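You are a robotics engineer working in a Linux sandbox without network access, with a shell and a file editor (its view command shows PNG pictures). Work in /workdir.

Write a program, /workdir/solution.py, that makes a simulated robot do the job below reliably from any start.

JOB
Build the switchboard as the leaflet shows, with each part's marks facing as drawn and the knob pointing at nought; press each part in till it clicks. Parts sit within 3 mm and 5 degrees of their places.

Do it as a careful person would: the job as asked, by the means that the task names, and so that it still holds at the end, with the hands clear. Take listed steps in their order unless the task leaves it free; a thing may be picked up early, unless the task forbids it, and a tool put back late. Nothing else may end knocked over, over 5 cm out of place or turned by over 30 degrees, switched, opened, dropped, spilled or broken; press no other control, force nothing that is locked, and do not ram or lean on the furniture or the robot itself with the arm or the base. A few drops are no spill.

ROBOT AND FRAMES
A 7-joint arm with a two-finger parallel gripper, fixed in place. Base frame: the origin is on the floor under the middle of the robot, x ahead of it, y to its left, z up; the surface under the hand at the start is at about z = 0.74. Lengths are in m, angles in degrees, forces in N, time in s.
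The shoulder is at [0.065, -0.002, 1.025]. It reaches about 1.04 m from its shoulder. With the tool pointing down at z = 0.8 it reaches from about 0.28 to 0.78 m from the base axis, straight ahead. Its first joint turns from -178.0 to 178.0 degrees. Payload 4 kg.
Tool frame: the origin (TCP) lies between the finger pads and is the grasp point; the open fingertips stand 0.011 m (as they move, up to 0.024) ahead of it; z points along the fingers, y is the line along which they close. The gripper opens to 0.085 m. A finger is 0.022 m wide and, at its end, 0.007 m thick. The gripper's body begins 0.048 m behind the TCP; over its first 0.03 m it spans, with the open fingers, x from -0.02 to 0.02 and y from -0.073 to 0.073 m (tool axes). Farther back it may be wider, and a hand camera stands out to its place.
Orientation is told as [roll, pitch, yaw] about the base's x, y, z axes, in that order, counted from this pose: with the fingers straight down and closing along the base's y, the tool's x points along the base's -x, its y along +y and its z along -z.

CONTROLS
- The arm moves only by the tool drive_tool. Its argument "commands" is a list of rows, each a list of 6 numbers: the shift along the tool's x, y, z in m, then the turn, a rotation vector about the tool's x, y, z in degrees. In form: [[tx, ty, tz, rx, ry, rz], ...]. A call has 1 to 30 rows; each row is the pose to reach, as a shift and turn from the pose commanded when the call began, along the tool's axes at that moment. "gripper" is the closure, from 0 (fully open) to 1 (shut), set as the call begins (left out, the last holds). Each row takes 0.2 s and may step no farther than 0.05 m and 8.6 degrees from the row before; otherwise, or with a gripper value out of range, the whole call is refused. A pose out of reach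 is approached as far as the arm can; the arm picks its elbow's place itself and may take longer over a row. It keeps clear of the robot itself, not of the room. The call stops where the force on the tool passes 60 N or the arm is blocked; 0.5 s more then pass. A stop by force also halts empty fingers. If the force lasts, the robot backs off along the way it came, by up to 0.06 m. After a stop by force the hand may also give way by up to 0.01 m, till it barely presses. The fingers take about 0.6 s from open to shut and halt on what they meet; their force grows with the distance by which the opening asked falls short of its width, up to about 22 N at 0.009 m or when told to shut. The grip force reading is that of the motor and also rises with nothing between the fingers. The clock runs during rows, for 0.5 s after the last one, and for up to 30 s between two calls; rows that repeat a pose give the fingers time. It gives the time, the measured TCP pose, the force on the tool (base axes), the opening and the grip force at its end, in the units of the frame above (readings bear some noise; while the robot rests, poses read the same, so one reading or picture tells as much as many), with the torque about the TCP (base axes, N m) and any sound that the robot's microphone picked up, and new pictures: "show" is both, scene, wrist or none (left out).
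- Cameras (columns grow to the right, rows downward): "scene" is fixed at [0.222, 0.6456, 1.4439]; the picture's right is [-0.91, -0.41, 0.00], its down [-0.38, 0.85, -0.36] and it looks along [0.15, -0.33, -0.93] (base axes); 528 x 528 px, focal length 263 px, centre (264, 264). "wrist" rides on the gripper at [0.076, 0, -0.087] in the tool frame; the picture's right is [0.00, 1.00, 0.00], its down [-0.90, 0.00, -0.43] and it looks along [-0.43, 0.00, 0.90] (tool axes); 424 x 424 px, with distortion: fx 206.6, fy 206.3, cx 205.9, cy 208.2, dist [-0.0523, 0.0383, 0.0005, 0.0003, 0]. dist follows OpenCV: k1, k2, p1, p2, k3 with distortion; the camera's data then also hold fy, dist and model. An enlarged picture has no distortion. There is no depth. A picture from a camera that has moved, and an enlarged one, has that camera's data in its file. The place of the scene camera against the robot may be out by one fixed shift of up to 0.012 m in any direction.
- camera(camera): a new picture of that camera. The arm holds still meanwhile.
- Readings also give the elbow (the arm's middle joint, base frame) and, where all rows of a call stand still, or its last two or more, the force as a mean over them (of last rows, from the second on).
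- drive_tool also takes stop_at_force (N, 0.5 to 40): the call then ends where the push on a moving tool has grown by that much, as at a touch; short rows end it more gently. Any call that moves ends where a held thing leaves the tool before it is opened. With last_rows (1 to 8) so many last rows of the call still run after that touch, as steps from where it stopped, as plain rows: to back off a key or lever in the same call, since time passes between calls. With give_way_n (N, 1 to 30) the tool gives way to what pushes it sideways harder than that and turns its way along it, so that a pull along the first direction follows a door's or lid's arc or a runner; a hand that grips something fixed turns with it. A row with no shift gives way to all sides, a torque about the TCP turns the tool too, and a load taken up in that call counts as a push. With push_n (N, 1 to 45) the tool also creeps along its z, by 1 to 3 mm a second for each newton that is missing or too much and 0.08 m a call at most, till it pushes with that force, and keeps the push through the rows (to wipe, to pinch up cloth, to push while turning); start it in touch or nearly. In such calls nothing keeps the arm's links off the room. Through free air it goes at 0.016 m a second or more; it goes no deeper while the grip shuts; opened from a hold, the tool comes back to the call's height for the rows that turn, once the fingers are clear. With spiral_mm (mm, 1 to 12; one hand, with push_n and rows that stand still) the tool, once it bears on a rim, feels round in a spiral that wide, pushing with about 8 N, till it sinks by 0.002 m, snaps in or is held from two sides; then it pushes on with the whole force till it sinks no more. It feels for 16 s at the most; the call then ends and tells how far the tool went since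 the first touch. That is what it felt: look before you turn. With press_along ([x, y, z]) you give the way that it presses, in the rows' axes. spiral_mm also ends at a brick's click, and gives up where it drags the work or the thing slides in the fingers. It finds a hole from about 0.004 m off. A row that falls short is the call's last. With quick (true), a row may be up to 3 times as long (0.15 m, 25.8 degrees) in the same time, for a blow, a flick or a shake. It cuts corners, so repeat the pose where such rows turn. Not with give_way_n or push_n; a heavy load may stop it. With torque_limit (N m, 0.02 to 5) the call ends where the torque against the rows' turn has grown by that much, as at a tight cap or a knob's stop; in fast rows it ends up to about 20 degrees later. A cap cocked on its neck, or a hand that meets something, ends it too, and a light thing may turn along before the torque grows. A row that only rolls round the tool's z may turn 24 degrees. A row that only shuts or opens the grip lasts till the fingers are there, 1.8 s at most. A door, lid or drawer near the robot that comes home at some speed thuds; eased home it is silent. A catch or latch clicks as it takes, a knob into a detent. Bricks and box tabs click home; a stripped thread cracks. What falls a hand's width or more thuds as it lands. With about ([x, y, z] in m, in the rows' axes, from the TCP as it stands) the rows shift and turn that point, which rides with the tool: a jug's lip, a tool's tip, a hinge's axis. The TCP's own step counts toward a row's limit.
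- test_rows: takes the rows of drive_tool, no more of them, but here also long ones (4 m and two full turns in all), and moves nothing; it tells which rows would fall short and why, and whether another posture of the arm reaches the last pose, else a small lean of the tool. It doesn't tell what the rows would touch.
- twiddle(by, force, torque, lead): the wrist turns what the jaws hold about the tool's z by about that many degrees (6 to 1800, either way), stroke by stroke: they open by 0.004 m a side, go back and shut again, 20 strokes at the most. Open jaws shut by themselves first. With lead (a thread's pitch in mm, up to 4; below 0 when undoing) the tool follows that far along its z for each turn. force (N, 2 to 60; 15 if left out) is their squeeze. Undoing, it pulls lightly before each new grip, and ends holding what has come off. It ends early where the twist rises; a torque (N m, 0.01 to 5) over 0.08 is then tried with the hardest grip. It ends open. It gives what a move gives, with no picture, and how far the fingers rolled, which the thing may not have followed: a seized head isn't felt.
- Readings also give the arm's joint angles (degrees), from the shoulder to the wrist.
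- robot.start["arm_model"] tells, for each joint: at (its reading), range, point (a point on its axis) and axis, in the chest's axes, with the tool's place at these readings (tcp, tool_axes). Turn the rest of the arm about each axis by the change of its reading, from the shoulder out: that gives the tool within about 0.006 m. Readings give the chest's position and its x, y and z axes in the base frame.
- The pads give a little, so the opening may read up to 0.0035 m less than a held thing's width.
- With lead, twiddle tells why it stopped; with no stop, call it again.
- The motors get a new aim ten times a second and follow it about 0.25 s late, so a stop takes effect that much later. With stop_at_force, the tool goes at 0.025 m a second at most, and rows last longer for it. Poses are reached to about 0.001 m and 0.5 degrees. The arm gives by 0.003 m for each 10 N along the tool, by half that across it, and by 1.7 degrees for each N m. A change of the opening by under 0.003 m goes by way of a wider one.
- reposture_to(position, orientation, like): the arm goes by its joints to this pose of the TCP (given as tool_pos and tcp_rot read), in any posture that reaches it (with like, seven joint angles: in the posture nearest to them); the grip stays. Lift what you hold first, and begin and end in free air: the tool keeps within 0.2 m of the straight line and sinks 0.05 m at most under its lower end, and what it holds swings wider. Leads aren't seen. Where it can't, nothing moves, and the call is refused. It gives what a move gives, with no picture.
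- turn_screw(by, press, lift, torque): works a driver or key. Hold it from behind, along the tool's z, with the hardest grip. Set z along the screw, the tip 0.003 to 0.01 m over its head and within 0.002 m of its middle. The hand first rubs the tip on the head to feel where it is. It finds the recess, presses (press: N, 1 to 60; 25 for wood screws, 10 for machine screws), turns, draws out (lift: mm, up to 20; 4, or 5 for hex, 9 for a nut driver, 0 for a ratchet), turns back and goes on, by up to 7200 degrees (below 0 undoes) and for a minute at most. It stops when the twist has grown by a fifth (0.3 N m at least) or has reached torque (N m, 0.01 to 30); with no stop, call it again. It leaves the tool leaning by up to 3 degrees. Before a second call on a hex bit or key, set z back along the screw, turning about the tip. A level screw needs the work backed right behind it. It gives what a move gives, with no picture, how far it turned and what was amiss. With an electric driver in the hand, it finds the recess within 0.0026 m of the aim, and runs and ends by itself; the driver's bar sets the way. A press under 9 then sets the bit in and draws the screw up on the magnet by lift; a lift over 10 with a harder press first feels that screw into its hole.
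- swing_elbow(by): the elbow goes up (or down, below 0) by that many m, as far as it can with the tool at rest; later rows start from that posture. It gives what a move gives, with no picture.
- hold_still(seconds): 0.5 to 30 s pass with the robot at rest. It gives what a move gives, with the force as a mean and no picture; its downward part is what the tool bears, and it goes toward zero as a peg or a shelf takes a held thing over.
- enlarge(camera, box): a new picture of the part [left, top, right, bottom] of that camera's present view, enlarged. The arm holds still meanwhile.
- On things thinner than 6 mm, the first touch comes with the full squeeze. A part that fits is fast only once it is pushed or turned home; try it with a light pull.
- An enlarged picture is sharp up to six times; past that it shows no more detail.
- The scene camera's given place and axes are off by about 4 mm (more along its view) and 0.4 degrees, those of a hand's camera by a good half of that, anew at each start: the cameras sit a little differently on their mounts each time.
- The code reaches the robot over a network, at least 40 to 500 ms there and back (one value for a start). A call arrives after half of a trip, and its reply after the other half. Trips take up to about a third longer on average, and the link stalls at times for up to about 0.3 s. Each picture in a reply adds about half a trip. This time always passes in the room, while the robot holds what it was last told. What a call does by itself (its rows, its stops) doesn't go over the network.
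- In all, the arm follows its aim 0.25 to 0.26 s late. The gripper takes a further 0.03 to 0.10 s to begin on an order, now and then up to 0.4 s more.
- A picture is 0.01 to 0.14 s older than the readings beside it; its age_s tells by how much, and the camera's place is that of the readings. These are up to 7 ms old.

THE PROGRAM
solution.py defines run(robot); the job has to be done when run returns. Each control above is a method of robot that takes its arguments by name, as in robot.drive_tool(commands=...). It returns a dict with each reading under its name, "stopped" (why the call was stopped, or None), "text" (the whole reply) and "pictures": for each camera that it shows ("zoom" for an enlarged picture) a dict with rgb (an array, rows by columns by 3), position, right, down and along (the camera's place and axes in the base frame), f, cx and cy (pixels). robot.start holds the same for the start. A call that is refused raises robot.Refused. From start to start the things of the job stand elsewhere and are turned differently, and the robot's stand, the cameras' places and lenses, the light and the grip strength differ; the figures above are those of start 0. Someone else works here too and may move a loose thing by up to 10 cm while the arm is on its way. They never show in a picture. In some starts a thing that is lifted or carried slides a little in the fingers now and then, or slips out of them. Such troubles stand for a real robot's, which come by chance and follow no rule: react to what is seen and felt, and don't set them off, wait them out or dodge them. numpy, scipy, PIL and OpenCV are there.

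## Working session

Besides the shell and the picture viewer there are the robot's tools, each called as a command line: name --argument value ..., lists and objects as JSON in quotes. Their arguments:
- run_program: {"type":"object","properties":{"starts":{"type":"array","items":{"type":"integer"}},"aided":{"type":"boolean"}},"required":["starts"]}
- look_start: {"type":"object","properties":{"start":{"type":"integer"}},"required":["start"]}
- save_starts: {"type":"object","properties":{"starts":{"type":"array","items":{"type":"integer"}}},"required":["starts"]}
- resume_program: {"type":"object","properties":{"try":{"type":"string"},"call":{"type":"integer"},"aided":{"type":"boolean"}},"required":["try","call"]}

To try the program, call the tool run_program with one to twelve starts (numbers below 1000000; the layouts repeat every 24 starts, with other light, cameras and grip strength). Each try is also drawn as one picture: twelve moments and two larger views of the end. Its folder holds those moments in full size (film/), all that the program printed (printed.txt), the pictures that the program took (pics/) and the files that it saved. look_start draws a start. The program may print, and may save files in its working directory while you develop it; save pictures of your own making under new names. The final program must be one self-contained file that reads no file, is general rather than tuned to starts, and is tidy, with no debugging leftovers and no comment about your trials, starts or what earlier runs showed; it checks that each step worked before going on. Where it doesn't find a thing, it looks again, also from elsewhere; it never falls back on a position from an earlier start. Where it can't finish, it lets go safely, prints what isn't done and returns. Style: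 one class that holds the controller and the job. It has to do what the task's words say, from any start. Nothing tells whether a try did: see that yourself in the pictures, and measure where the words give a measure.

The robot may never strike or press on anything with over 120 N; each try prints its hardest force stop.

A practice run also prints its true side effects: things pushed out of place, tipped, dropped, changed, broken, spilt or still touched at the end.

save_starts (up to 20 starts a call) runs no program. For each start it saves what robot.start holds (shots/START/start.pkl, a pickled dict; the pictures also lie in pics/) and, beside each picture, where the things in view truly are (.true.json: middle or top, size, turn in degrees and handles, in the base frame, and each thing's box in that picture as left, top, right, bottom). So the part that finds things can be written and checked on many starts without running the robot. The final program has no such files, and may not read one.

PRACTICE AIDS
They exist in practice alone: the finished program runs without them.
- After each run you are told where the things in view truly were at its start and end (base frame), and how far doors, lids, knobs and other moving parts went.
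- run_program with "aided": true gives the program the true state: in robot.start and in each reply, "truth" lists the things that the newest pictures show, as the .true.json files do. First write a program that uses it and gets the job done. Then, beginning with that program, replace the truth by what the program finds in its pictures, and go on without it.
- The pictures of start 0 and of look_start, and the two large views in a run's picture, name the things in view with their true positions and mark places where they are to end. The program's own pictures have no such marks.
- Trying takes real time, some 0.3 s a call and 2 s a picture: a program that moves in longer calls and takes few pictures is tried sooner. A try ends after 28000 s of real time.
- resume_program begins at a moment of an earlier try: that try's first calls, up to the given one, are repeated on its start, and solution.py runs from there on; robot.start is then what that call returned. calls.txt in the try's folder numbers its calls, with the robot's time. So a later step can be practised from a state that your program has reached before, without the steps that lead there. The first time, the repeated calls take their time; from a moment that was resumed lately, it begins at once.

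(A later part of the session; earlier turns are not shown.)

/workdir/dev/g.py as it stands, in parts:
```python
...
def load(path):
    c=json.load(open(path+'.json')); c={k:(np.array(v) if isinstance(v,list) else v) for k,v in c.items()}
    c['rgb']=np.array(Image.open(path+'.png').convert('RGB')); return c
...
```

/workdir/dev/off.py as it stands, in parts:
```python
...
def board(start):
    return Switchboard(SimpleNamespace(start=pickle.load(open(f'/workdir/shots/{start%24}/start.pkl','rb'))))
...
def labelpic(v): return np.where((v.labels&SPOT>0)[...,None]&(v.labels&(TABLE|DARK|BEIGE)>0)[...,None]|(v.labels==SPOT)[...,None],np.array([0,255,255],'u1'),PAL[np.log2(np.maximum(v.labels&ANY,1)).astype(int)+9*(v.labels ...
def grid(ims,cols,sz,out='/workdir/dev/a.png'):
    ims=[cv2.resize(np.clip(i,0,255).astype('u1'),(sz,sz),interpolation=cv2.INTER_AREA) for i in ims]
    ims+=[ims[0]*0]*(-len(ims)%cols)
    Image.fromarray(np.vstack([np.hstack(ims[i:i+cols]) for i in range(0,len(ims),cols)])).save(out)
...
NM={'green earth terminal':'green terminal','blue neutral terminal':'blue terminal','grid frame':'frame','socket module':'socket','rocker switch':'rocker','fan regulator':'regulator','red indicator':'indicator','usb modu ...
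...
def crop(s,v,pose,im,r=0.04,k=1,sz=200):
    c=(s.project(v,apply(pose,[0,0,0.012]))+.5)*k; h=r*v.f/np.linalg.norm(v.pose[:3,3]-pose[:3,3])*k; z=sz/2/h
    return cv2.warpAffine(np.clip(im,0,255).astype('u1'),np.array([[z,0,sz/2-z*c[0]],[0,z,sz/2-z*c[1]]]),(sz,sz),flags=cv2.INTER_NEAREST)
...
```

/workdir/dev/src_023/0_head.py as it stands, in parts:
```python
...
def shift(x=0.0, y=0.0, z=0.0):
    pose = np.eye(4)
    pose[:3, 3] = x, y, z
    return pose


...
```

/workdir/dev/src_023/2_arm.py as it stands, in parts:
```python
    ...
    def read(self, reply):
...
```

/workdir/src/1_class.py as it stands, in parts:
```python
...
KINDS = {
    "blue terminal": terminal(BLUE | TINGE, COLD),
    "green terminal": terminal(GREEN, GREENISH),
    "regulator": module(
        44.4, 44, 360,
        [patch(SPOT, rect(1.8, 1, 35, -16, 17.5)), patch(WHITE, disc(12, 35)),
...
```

run_program --starts '[60,61,62,63,64,65]' --aided true

```text
start 60: the program ran to its end; ended at 463 s after 255 calls; force stops 0; side effects: none; picture: runs/025_start60/film.png
truly, at the start (base frame, m): green earth terminal middle [0.475, -0.229, 0.748], turned -79.0 degrees; blue neutral terminal middle [0.406, 0.072, 0.748], turned -73.0 degrees; grid frame middle [0.792, 0.136, 0.745], turned -75.0 degrees; socket module middle [0.375, -0.08, 0.757], turned 87.0 degrees; rocker switch middle [0.561, 0.06, 0.759], turned -106.0 degrees; rocker switch middle [0.608, -0.002, 0.759], turned -83.0 degrees; fan regulator middle [0.628, 0.177, 0.762], turned 4.0 degrees; rocker switch middle [0.672, -0.029, 0.759], turned 92.0 degrees; rocker switch middle [0.548, 0.141, 0.759], turned 151.0 degrees; fuse module middle [0.484, -0.079, 0.757], turned -63.0 degrees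; red indicator middle [0.512, -0.145, 0.759], turned 151.0 degrees; bell push middle [0.462, -0.304, 0.76], turned 129.0 degrees; usb module middle [0.638, -0.546, 0.757], turned 96.0 degrees; usb module middle [0.652, -0.474, 0.757], turned -168.0 degrees; rocker switch middle [0.627, 0.07, 0.759], turned -37.0 degrees; socket module middle [0.612, -0.396, 0.757], turned 64.0 degrees
truly, at the end (base frame, m): green earth terminal middle [0.378, -0.351, 0.747], turned 80.0 degrees; blue neutral terminal middle [0.61, -0.286, 0.751], turned -150.0 degrees; grid frame middle [0.634, 0.176, 0.788], turned 1.0 degrees; socket module middle [0.434, -0.008, 0.761], turned 158.0 degrees; rocker switch middle [0.608, -0.002, 0.759], turned -83.0 degrees; fan regulator middle [0.628, 0.177, 0.762], turned 4.0 degrees; rocker switch middle [0.672, -0.029, 0.759], turned 92.0 degrees; rocker switch middle [0.578, 0.118, 0.751], turned 139.0 degrees; fuse module middle [0.484, -0.079, 0.757], turned -63.0 degrees; red indicator middle [0.512, -0.145, 0.759], turned 151.0 degrees; bell push middle [0.462, -0.304, 0.76], turned 129.0 degrees; usb module middle [0.638, -0.546, 0.757], turned 96.0 degrees; usb module middle [0.462, -0.344, 0.751], turned 112.0 degrees; rocker switch middle [0.627, 0.07, 0.759], turned -37.0 degrees; socket module middle [0.611, -0.397, 0.757], turned 64.0 degrees; regulator knob middle [0.447, -0.584, 0.748], turned 43.0 degrees

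start 61: the program ran to its end; ended at 462 s after 271 calls; force stops 0; side effects: none; picture: runs/025_start61/film.png
truly, at the start (base frame, m): green earth terminal middle [0.419, -0.061, 0.748], turned -132.0 degrees; blue neutral terminal middle [0.488, -0.053, 0.748], turned -40.0 degrees; grid frame middle [0.77, 0.342, 0.745], turned 90.0 degrees; socket module middle [0.496, 0.451, 0.757], turned -114.0 degrees; rocker switch middle [0.649, 0.36, 0.759], turned 123.0 degrees; rocker switch middle [0.67, 0.17, 0.759], turned -103.0 degrees; fan regulator middle [0.602, 0.457, 0.762], turned -132.0 degrees; rocker switch middle [0.572, 0.193, 0.759], turned 75.0 degrees; rocker switch middle [0.636, 0.241, 0.759], turned -164.0 degrees; fuse module middle [0.447, 0.187, 0.757], turned 79.0 degrees; red indicator middle [0.807, -0.092, 0.759], turned -129.0 degrees; bell push middle [0.45, 0.106, 0.76], turned 6.0 degrees; usb module middle [0.504, 0.054, 0.757], turned 144.0 degrees; usb module middle [0.497, -0.233, 0.757], turned -60.0 degrees; rocker switch middle [0.567, 0.266, 0.759], turned -83.0 degrees; socket module middle [0.373, -0.271, 0.757], turned -39.0 degrees
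truly, at the end (base frame, m): green earth terminal middle [0.687, 0.044, 0.751], turned 41.0 degrees; blue neutral terminal middle [0.616, -0.207, 0.748], turned 158.0 degrees; grid frame middle [0.55, 0.014, 0.788], turned -110.0 degrees; socket module middle [0.496, 0.451, 0.757], turned -114.0 degrees; rocker switch middle [0.649, 0.36, 0.759], turned 123.0 degrees; rocker switch middle [0.67, 0.17, 0.759], turned -103.0 degrees; fan regulator middle [0.478, 0.388, 0.762], turned -42.0 degrees; rocker switch middle [0.572, 0.193, 0.759], turned 75.0 degrees; rocker switch middle [0.636, 0.241, 0.759], turned -164.0 degrees; fuse module middle [0.458, 0.227, 0.751], turned 72.0 degrees; red indicator middle [0.534, -0.189, 0.751], turned 164.0 degrees; bell push middle [0.396, 0.154, 0.751], turned 163.0 degrees; usb module middle [0.5, 0.053, 0.757], turned 145.0 degrees; usb module middle [0.497, -0.233, 0.757], turned -60.0 degrees; rocker switch middle [0.567, 0.266, 0.759], turned -83.0 degrees; socket module middle [0.373, -0.271, 0.757], turned -39.0 degrees

start 62: the program ran to its end; ended at 676 s after 373 calls; force stops 0; side effects: none; picture: runs/025_start62/film.png
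truly, at the start (base frame, m): green earth terminal middle [0.786, -0.085, 0.748], turned 69.0 degrees; blue neutral terminal middle [0.815, 0.115, 0.748], turned -164.0 degrees; grid frame middle [0.794, 0.295, 0.745], turned -92.0 degrees; socket module middle [0.431, 0.031, 0.757], turned 164.0 degrees; rocker switch middle [0.666, 0.311, 0.759], turned -71.0 degrees; rocker switch middle [0.66, 0.236, 0.759], turned -84.0 degrees; fan regulator middle [0.67, 0.405, 0.762], turned 94.0 degrees; rocker switch middle [0.515, 0.1, 0.759], turned -88.0 degrees; rocker switch middle [0.333, 0.187, 0.759], turned -5.0 degrees; fuse module middle [0.5, 0.161, 0.757], turned -98.0 degrees; red indicator middle [0.41, -0.2, 0.759], turned 123.0 degrees; bell push middle [0.829, -0.205, 0.76], turned 143.0 degrees; usb module middle [0.439, -0.362, 0.757], turned 57.0 degrees; usb module middle [0.487, -0.296, 0.757], turned 87.0 degrees; rocker switch middle [0.56, 0.265, 0.759], turned -92.0 degrees; socket module middle [0.615, -0.226, 0.757], turned -104.0 degrees
truly, at the end (base frame, m): grid frame middle [0.645, 0.0, 0.784], turned -90.0 degrees; socket module middle [0.504, -0.002, 0.761], turned 155.0 degrees; rocker switch middle [0.666, 0.311, 0.759], turned -71.0 degrees; rocker switch middle [0.66, 0.236, 0.759], turned -84.0 degrees; fan regulator middle [0.606, 0.067, 0.803], turned 97.0 degrees; rocker switch middle [0.608, -0.069, 0.798], turned 95.0 degrees; rocker switch middle [0.608, -0.001, 0.801], turned -95.0 degrees; fuse module middle [0.5, 0.161, 0.757], turned -98.0 degrees; red indicator middle [0.41, -0.2, 0.759], turned 123.0 degrees; bell push middle [0.829, -0.205, 0.76], turned 143.0 degrees; usb module middle [0.439, -0.362, 0.757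], turned 57.0 degrees; usb module middle [0.606, -0.035, 0.797], turned 79.0 degrees; rocker switch middle [0.568, 0.46, 0.751], turned -158.0 degrees; socket module middle [0.615, -0.226, 0.757], turned -104.0 degrees; regulator knob middle [0.467, -0.276, 0.748], turned 14.0 degrees; fuse carrier middle [0.475, -0.24, 0.747], turned 127.0 degrees

start 63: the program ran to its end; ended at 608 s after 364 calls; force stops 0; side effects: none; picture: runs/025_start63/film.png
truly, at the start (base frame, m): green earth terminal middle [0.397, -0.239, 0.748], turned -95.0 degrees; blue neutral terminal middle [0.505, -0.242, 0.748], turned -53.0 degrees; grid frame middle [0.764, 0.23, 0.745], turned -97.0 degrees; socket module middle [0.57, 0.44, 0.757], turned -123.0 degrees; rocker switch middle [0.605, 0.238, 0.759], turned -79.0 degrees; rocker switch middle [0.615, 0.189, 0.759], turned -97.0 degrees; fan regulator middle [0.497, 0.027, 0.762], turned -63.0 degrees; rocker switch middle [0.526, 0.096, 0.759], turned -106.0 degrees; rocker switch middle [0.36, 0.12, 0.759], turned 59.0 degrees; fuse module middle [0.585, 0.316, 0.757], turned 140.0 degrees; red indicator middle [0.817, -0.067, 0.759], turned -7.0 degrees; bell push middle [0.771, 0.012, 0.76], turned -47.0 degrees; usb module middle [0.649, -0.349, 0.757], turned 14.0 degrees; usb module middle [0.464, -0.051, 0.757], turned -42.0 degrees; rocker switch middle [0.541, 0.177, 0.759], turned 90.0 degrees; socket module middle [0.549, -0.334, 0.757], turned 55.0 degrees
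truly, at the end (base frame, m): grid frame middle [0.645, -0.05, 0.784], turned -90.0 degrees; socket module middle [0.607, -0.118, 0.781], turned -90.0 degrees; rocker switch middle [0.605, 0.238, 0.759], turned -79.0 degrees; rocker switch middle [0.615, 0.189, 0.759], turned -97.0 degrees; fan regulator middle [0.682, -0.073, 0.786], turned -90.0 degrees; rocker switch middle [0.52, -0.074, 0.751], turned 167.0 degrees; rocker switch middle [0.616, -0.12, 0.818], turned 74.0 degrees; fuse module middle [0.505, 0.483, 0.751], turned -49.0 degrees; red indicator middle [0.733, 0.286, 0.751], turned -126.0 degrees; bell push middle [0.65, -0.069, 0.806], turned 2.0 degrees; usb module middle [0.649, -0.349, 0.757], turned 14.0 degrees; usb module middle [0.609, 0.003, 0.801], turned -89.0 degrees; rocker switch middle [0.541, 0.177, 0.759], turned 90.0 degrees; socket module middle [0.683, 0.017, 0.781], turned -90.0 degrees; regulator knob middle [0.505, -0.529, 0.748], turned -16.0 degrees; fuse carrier middle [0.586, -0.208, 0.752], turned 76.0 degrees

start 64: the program ran to its end; ended at 456 s after 269 calls; force stops 0; side effects: none; picture: runs/025_start64/film.png
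truly, at the start (base frame, m): green earth terminal middle [0.601, -0.328, 0.748], turned 114.0 degrees; blue neutral terminal middle [0.478, 0.028, 0.748], turned 165.0 degrees; grid frame middle [0.813, 0.226, 0.745], turned -93.0 degrees; socket module middle [0.542, 0.137, 0.757], turned -37.0 degrees; rocker switch middle [0.65, 0.238, 0.759], turned -93.0 degrees; rocker switch middle [0.645, 0.184, 0.759], turned -92.0 degrees; fan regulator middle [0.547, 0.426, 0.762], turned 54.0 degrees; rocker switch middle [0.617, 0.131, 0.759], turned -116.0 degrees; rocker switch middle [0.499, 0.247, 0.759], turned 39.0 degrees; fuse module middle [0.446, 0.204, 0.757], turned -179.0 degrees; red indicator middle [0.839, -0.122, 0.759], turned -143.0 degrees; bell push middle [0.387, -0.142, 0.76], turned -9.0 degrees; usb module middle [0.444, -0.173, 0.757], turned -15.0 degrees; usb module middle [0.545, -0.26, 0.757], turned 167.0 degrees; rocker switch middle [0.321, 0.051, 0.759], turned 34.0 degrees; socket module middle [0.502, -0.351, 0.757], turned -159.0 degrees
truly, at the end (base frame, m): grid frame middle [0.645, -0.05, 0.784], turned -90.0 degrees; socket module middle [0.608, 0.02, 0.807], turned -110.0 degrees; rocker switch middle [0.65, 0.238, 0.759], turned -93.0 degrees; rocker switch middle [0.645, 0.184, 0.759], turned -92.0 degrees; fan regulator middle [0.682, -0.073, 0.786], turned -90.0 degrees; rocker switch middle [0.617, 0.131, 0.759], turned -116.0 degrees; rocker switch middle [0.608, -0.086, 0.799], turned 74.0 degrees; fuse module middle [0.446, 0.204, 0.757], turned -179.0 degrees; red indicator middle [0.839, -0.122, 0.759], turned -143.0 degrees; bell push middle [0.387, -0.142, 0.76], turned -9.0 degrees; usb module middle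 [0.506, -0.285, 0.751], turned -74.0 degrees; usb module middle [0.554, -0.265, 0.757], turned 168.0 degrees; rocker switch middle [0.303, 0.042, 0.762], turned -158.0 degrees; socket module middle [0.682, -0.008, 0.802], turned -2.0 degrees; regulator knob middle [0.481, -0.055, 0.748], turned 63.0 degrees; cover plate middle [0.761, -0.322, 0.749], turned 115.0 degrees

start 65: the program ran to its end; ended at 745 s after 471 calls; force stops 0; side effects: none; picture: runs/025_start65/film.png
truly, at the start (base frame, m): green earth terminal middle [0.371, 0.015, 0.748], turned -71.0 degrees; blue neutral terminal middle [0.789, -0.021, 0.748], turned 112.0 degrees; grid frame middle [0.755, 0.33, 0.745], turned -92.0 degrees; socket module middle [0.439, 0.311, 0.757], turned -116.0 degrees; rocker switch middle [0.599, 0.285, 0.759], turned -118.0 degrees; rocker switch middle [0.536, 0.193, 0.759], turned -169.0 degrees; fan regulator middle [0.7, 0.161, 0.762], turned 96.0 degrees; rocker switch middle [0.628, 0.124, 0.759], turned 146.0 degrees; rocker switch middle [0.388, 0.171, 0.759], turned 23.0 degrees; fuse module middle [0.425, -0.104, 0.757], turned 1.0 degrees; red indicator middle [0.453, 0.025, 0.759], turned 46.0 degrees; bell push middle [0.651, -0.276, 0.76], turned -124.0 degrees; usb module middle [0.67, -0.337, 0.757], turned 175.0 degrees; usb module middle [0.545, -0.481, 0.757], turned 69.0 degrees; rocker switch middle [0.411, 0.089, 0.759], turned -46.0 degrees; socket module middle [0.456, -0.21, 0.757], turned 57.0 degrees
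truly, at the end (base frame, m): blue neutral terminal middle [0.645, -0.1, 0.752], turned 91.0 degrees; grid frame middle [0.645, -0.05, 0.784], turned -90.0 degrees; socket module middle [0.607, -0.117, 0.781], turned -90.0 degrees; rocker switch middle [0.635, -0.074, 0.803], turned 5.0 degrees; rocker switch middle [0.682, -0.106, 0.783], turned -90.0 degrees; fan regulator middle [0.682, -0.073, 0.786], turned -90.0 degrees; rocker switch middle [0.682, -0.129, 0.783], turned -90.0 degrees; rocker switch middle [0.683, -0.039, 0.783], turned -90.0 degrees; fuse module middle [0.425, -0.104, 0.758], turned 1.0 degrees; red indicator middle [0.459, -0.093, 0.751], turned -87.0 degrees; bell push middle [0.473, -0.486, 0.751], turned -123.0 degrees; usb module middle [0.6, 0.009, 0.761], turned 1.0 degrees; usb module middle [0.607, -0.029, 0.8], turned -172.0 degrees; rocker switch middle [0.683, -0.016, 0.783], turned -90.0 degrees; socket module middle [0.683, 0.017, 0.781], turned -90.0 degrees; regulator knob middle [0.64, 0.028, 0.797], turned -28.0 degrees
```

```bash
cd /workdir
cat >> dev/off.py <<'E'
def load_drop(f):
    d=pickle.load(open(f,'rb')); s=board(int(f.split('start')[-1].split('/')[0]))
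    for k in ('loose','fitted','board','table','mount_error','table_colour','mount'): setattr(s,k,d[k])
    V=[SimpleNamespace(**v) for v in d['views']]
    for v in V: v.rgb=v.rgb.astype('f4')
    T=[t for t in (d['truth'] or []) if NM.get(t['name'],t['name'])==d['name']]
    known=[p.pose[:3,3] for p in s.loose+s.fitted if p.name==d['name']]
    T=[t for t in T if all(np.linalg.norm(np.array(t['centre'][:2])-k[:2])>0.004 for k in known)]
    t=min(T,key=lambda t:np.linalg.norm(np.array(t['centre'])-d['point'])) if T else None
    return s,d,V,t
E
cat > dev/t13.py <<'E'
exec(open('dev/off.py').read())
ims=[]
for i,f in enumerate(sorted(glob.glob('runs/025_*/drop*.pkl'))):
    s,d,V,t=load_drop(f)
    print(i,f[14:],d['name'],d['where'],len(V),V[0].rgb.shape[0], t and ((np.array(t['centre'])-d['point']+[0,0,.02])*1e3).round(), t and t.get('size'))
    v=V[0]; c=shift(*(np.array(t['centre'])-[0,0,.012] if t else d['point']))
    r=0.2 if KINDS[d['name']].size[0]>.1 else 0.05
    ims+=[crop(s,v,c,v.rgb*1.3,r)]
print(t)
grid(ims,8,200)
E
python3 dev/t13.py
```

```text
0 60/drop00.pkl blue terminal B 4 424 [ 13. -16.  11.] [0.048, 0.014, 0.016]
1 60/drop01.pkl green terminal T 3 424 [  3. -16.   7.] [0.048, 0.014, 0.016]
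2 60/drop03.pkl knob T 4 424 None None
3 60/drop04.pkl rocker T 3 424 [31. 49. 11.] [0.022, 0.045, 0.039]
4 60/drop05.pkl socket T 3 424 [-31. -63.  21.] [0.045, 0.045, 0.035]
5 60/drop06.pkl usb T 4 424 [-63.  51.  11.] [0.022, 0.045, 0.035]
6 60/drop07.pkl frame P 4 424 [ 6. -1. 48.] [0.236, 0.152, 0.01]
7 60/drop08.pkl cover P 4 424 None None
8 61/drop00.pkl green terminal B 4 424 [ 25. -26.  11.] [0.048, 0.014, 0.016]
9 61/drop01.pkl blue terminal T 4 424 [32.  3.  8.] [0.048, 0.014, 0.016]
10 61/drop02.pkl fuse carrier T 4 424 None None
11 61/drop03.pkl knob T 4 424 None None
12 61/drop04.pkl bell push T 3 424 [-54.  49.  11.] [0.022, 0.045, 0.04]
13 61/drop05.pkl regulator T 4 424 [-2. 88. 22.] [0.045, 0.045, 0.044]
14 61/drop06.pkl indicator T 4 424 [-81.  21.  11.] [0.022, 0.045, 0.038]
15 61/drop08.pkl frame E 4 424 [ 0.  1. 48.] [0.236, 0.152, 0.01]
16 62/drop00.pkl regulator W 4 424 [-7. -3. 63.] [0.045, 0.045, 0.044]
17 62/drop01.pkl rocker W 4 424 [-7. -1. 61.] [0.022, 0.045, 0.039]
18 62/drop02.pkl rocker B 4 424 [11. -2. 58.] [0.022, 0.045, 0.039]
19 62/drop03.pkl usb W 4 424 [ 8.  0. 57.] [0.022, 0.045, 0.035]
20 62/drop04.pkl socket T 3 424 [39. 28. 21.] [0.045, 0.045, 0.035]
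21 62/drop05.pkl rocker T 4 424 [ 57. 160.  11.] [0.022, 0.045, 0.039]
22 62/drop06.pkl knob T 4 424 None None
23 62/drop07.pkl fuse carrier T 3 424 None None
24 63/drop00.pkl rocker W 4 424 [-3. -0. 78.] [0.022, 0.045, 0.039]
25 63/drop01.pkl rocker B 4 424 [  1. -70.  78.] [0.022, 0.045, 0.039]
26 63/drop02.pkl usb W 4 424 [  5. -17.  61.] [0.022, 0.045, 0.035]
27 63/drop03.pkl bell push B 4 424 [14. 16. 66.] [0.022, 0.045, 0.04]
28 63/drop04.pkl indicator T 4 424 [ 44. 126.  11.] [0.022, 0.045, 0.038]
29 63/drop05.pkl fuse module T 4 424 [-49. 128.  11.] [0.022, 0.045, 0.035]
30 63/drop06.pkl knob T 4 424 None None
31 64/drop00.pkl socket W 4 424 [ 1.  1. 67.] [0.045, 0.045, 0.035]
32 64/drop01.pkl socket B 4 424 [ 1. 42. 62.] [0.045, 0.045, 0.035]
33 64/drop03.pkl rocker W 4 424 [ 9. -0. 59.] [0.022, 0.045, 0.039]
34 64/drop04.pkl usb T 3 424 [ 25. -68.  11.] [0.022, 0.045, 0.035]
35 65/drop00.pkl rocker B 4 424 [ 7. -4. 75.] [0.022, 0.045, 0.039]
36 65/drop01.pkl usb W 4 424 [-11.  26.  60.] [0.022, 0.045, 0.035]
37 65/drop02.pkl usb B 4 424 [-22. -10.  21.] [0.022, 0.045, 0.035]
38 65/drop03.pkl indicator W 4 424 [-137.   -7.   11.] [0.022, 0.045, 0.038]
39 65/drop04.pkl bell push T 4 424 [-144. -165.   11.] [0.022, 0.045, 0.04]
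40 65/drop06.pkl knob B 4 424 None None
41 65/drop07.pkl cover E 4 424 None None
None
```

View /workdir/dev/a.png

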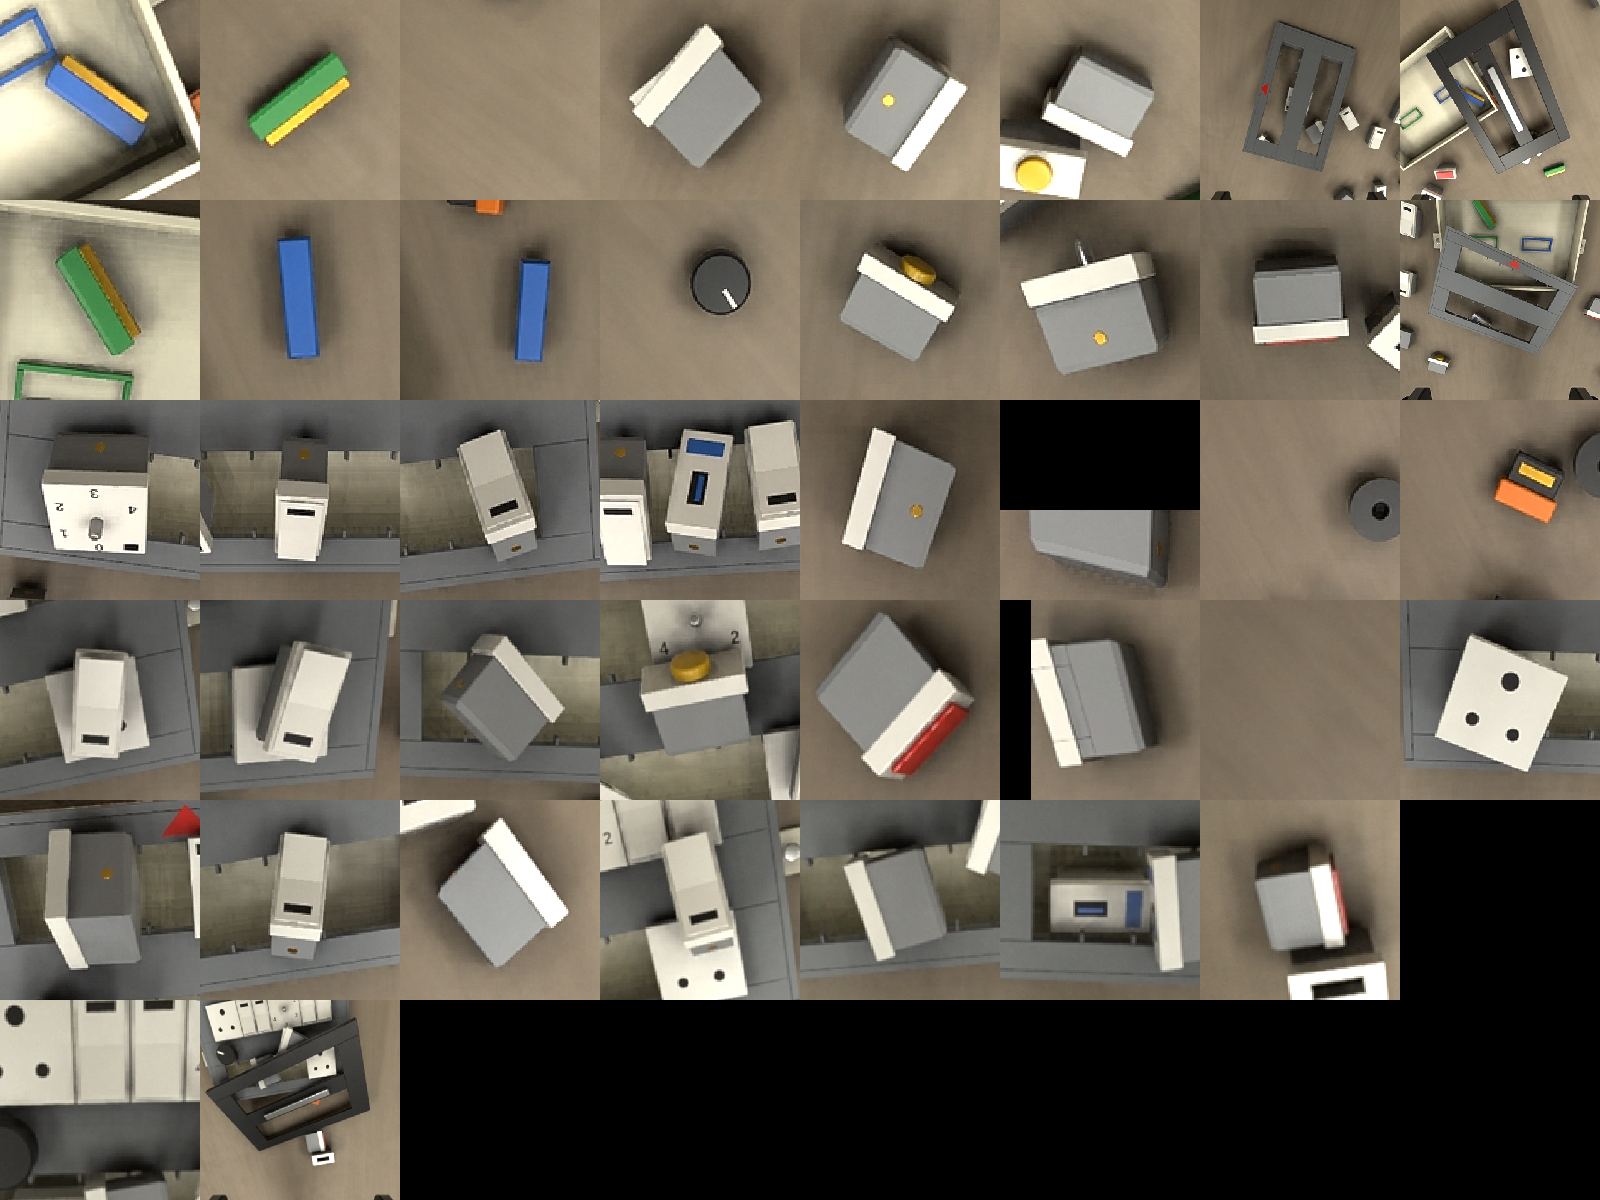

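```bash
cd /workdir && cat > dev/t14.py <<'E'
exec(open('dev/off.py').read())
ims=[]; F=sorted(glob.glob('runs/025_*/drop*.pkl'))
for i in map(int,sys.argv[1:]):
    s,d,V,t=load_drop(F[i])
    c=shift(*(np.array(t['centre'])-[0,0,.012] if t else d['point']))
    r=0.2 if KINDS[d['name']].size[0]>.1 else 0.055
    for v in (V+V)[:4]: ims+=[crop(s,v,c,v.rgb*1.3,r),crop(s,v,c,labelpic(v),r)]
grid(ims,8,200)
E
python3 dev/t14.py 0 3 17 26 27 32 37
```

```text
(no output)
```

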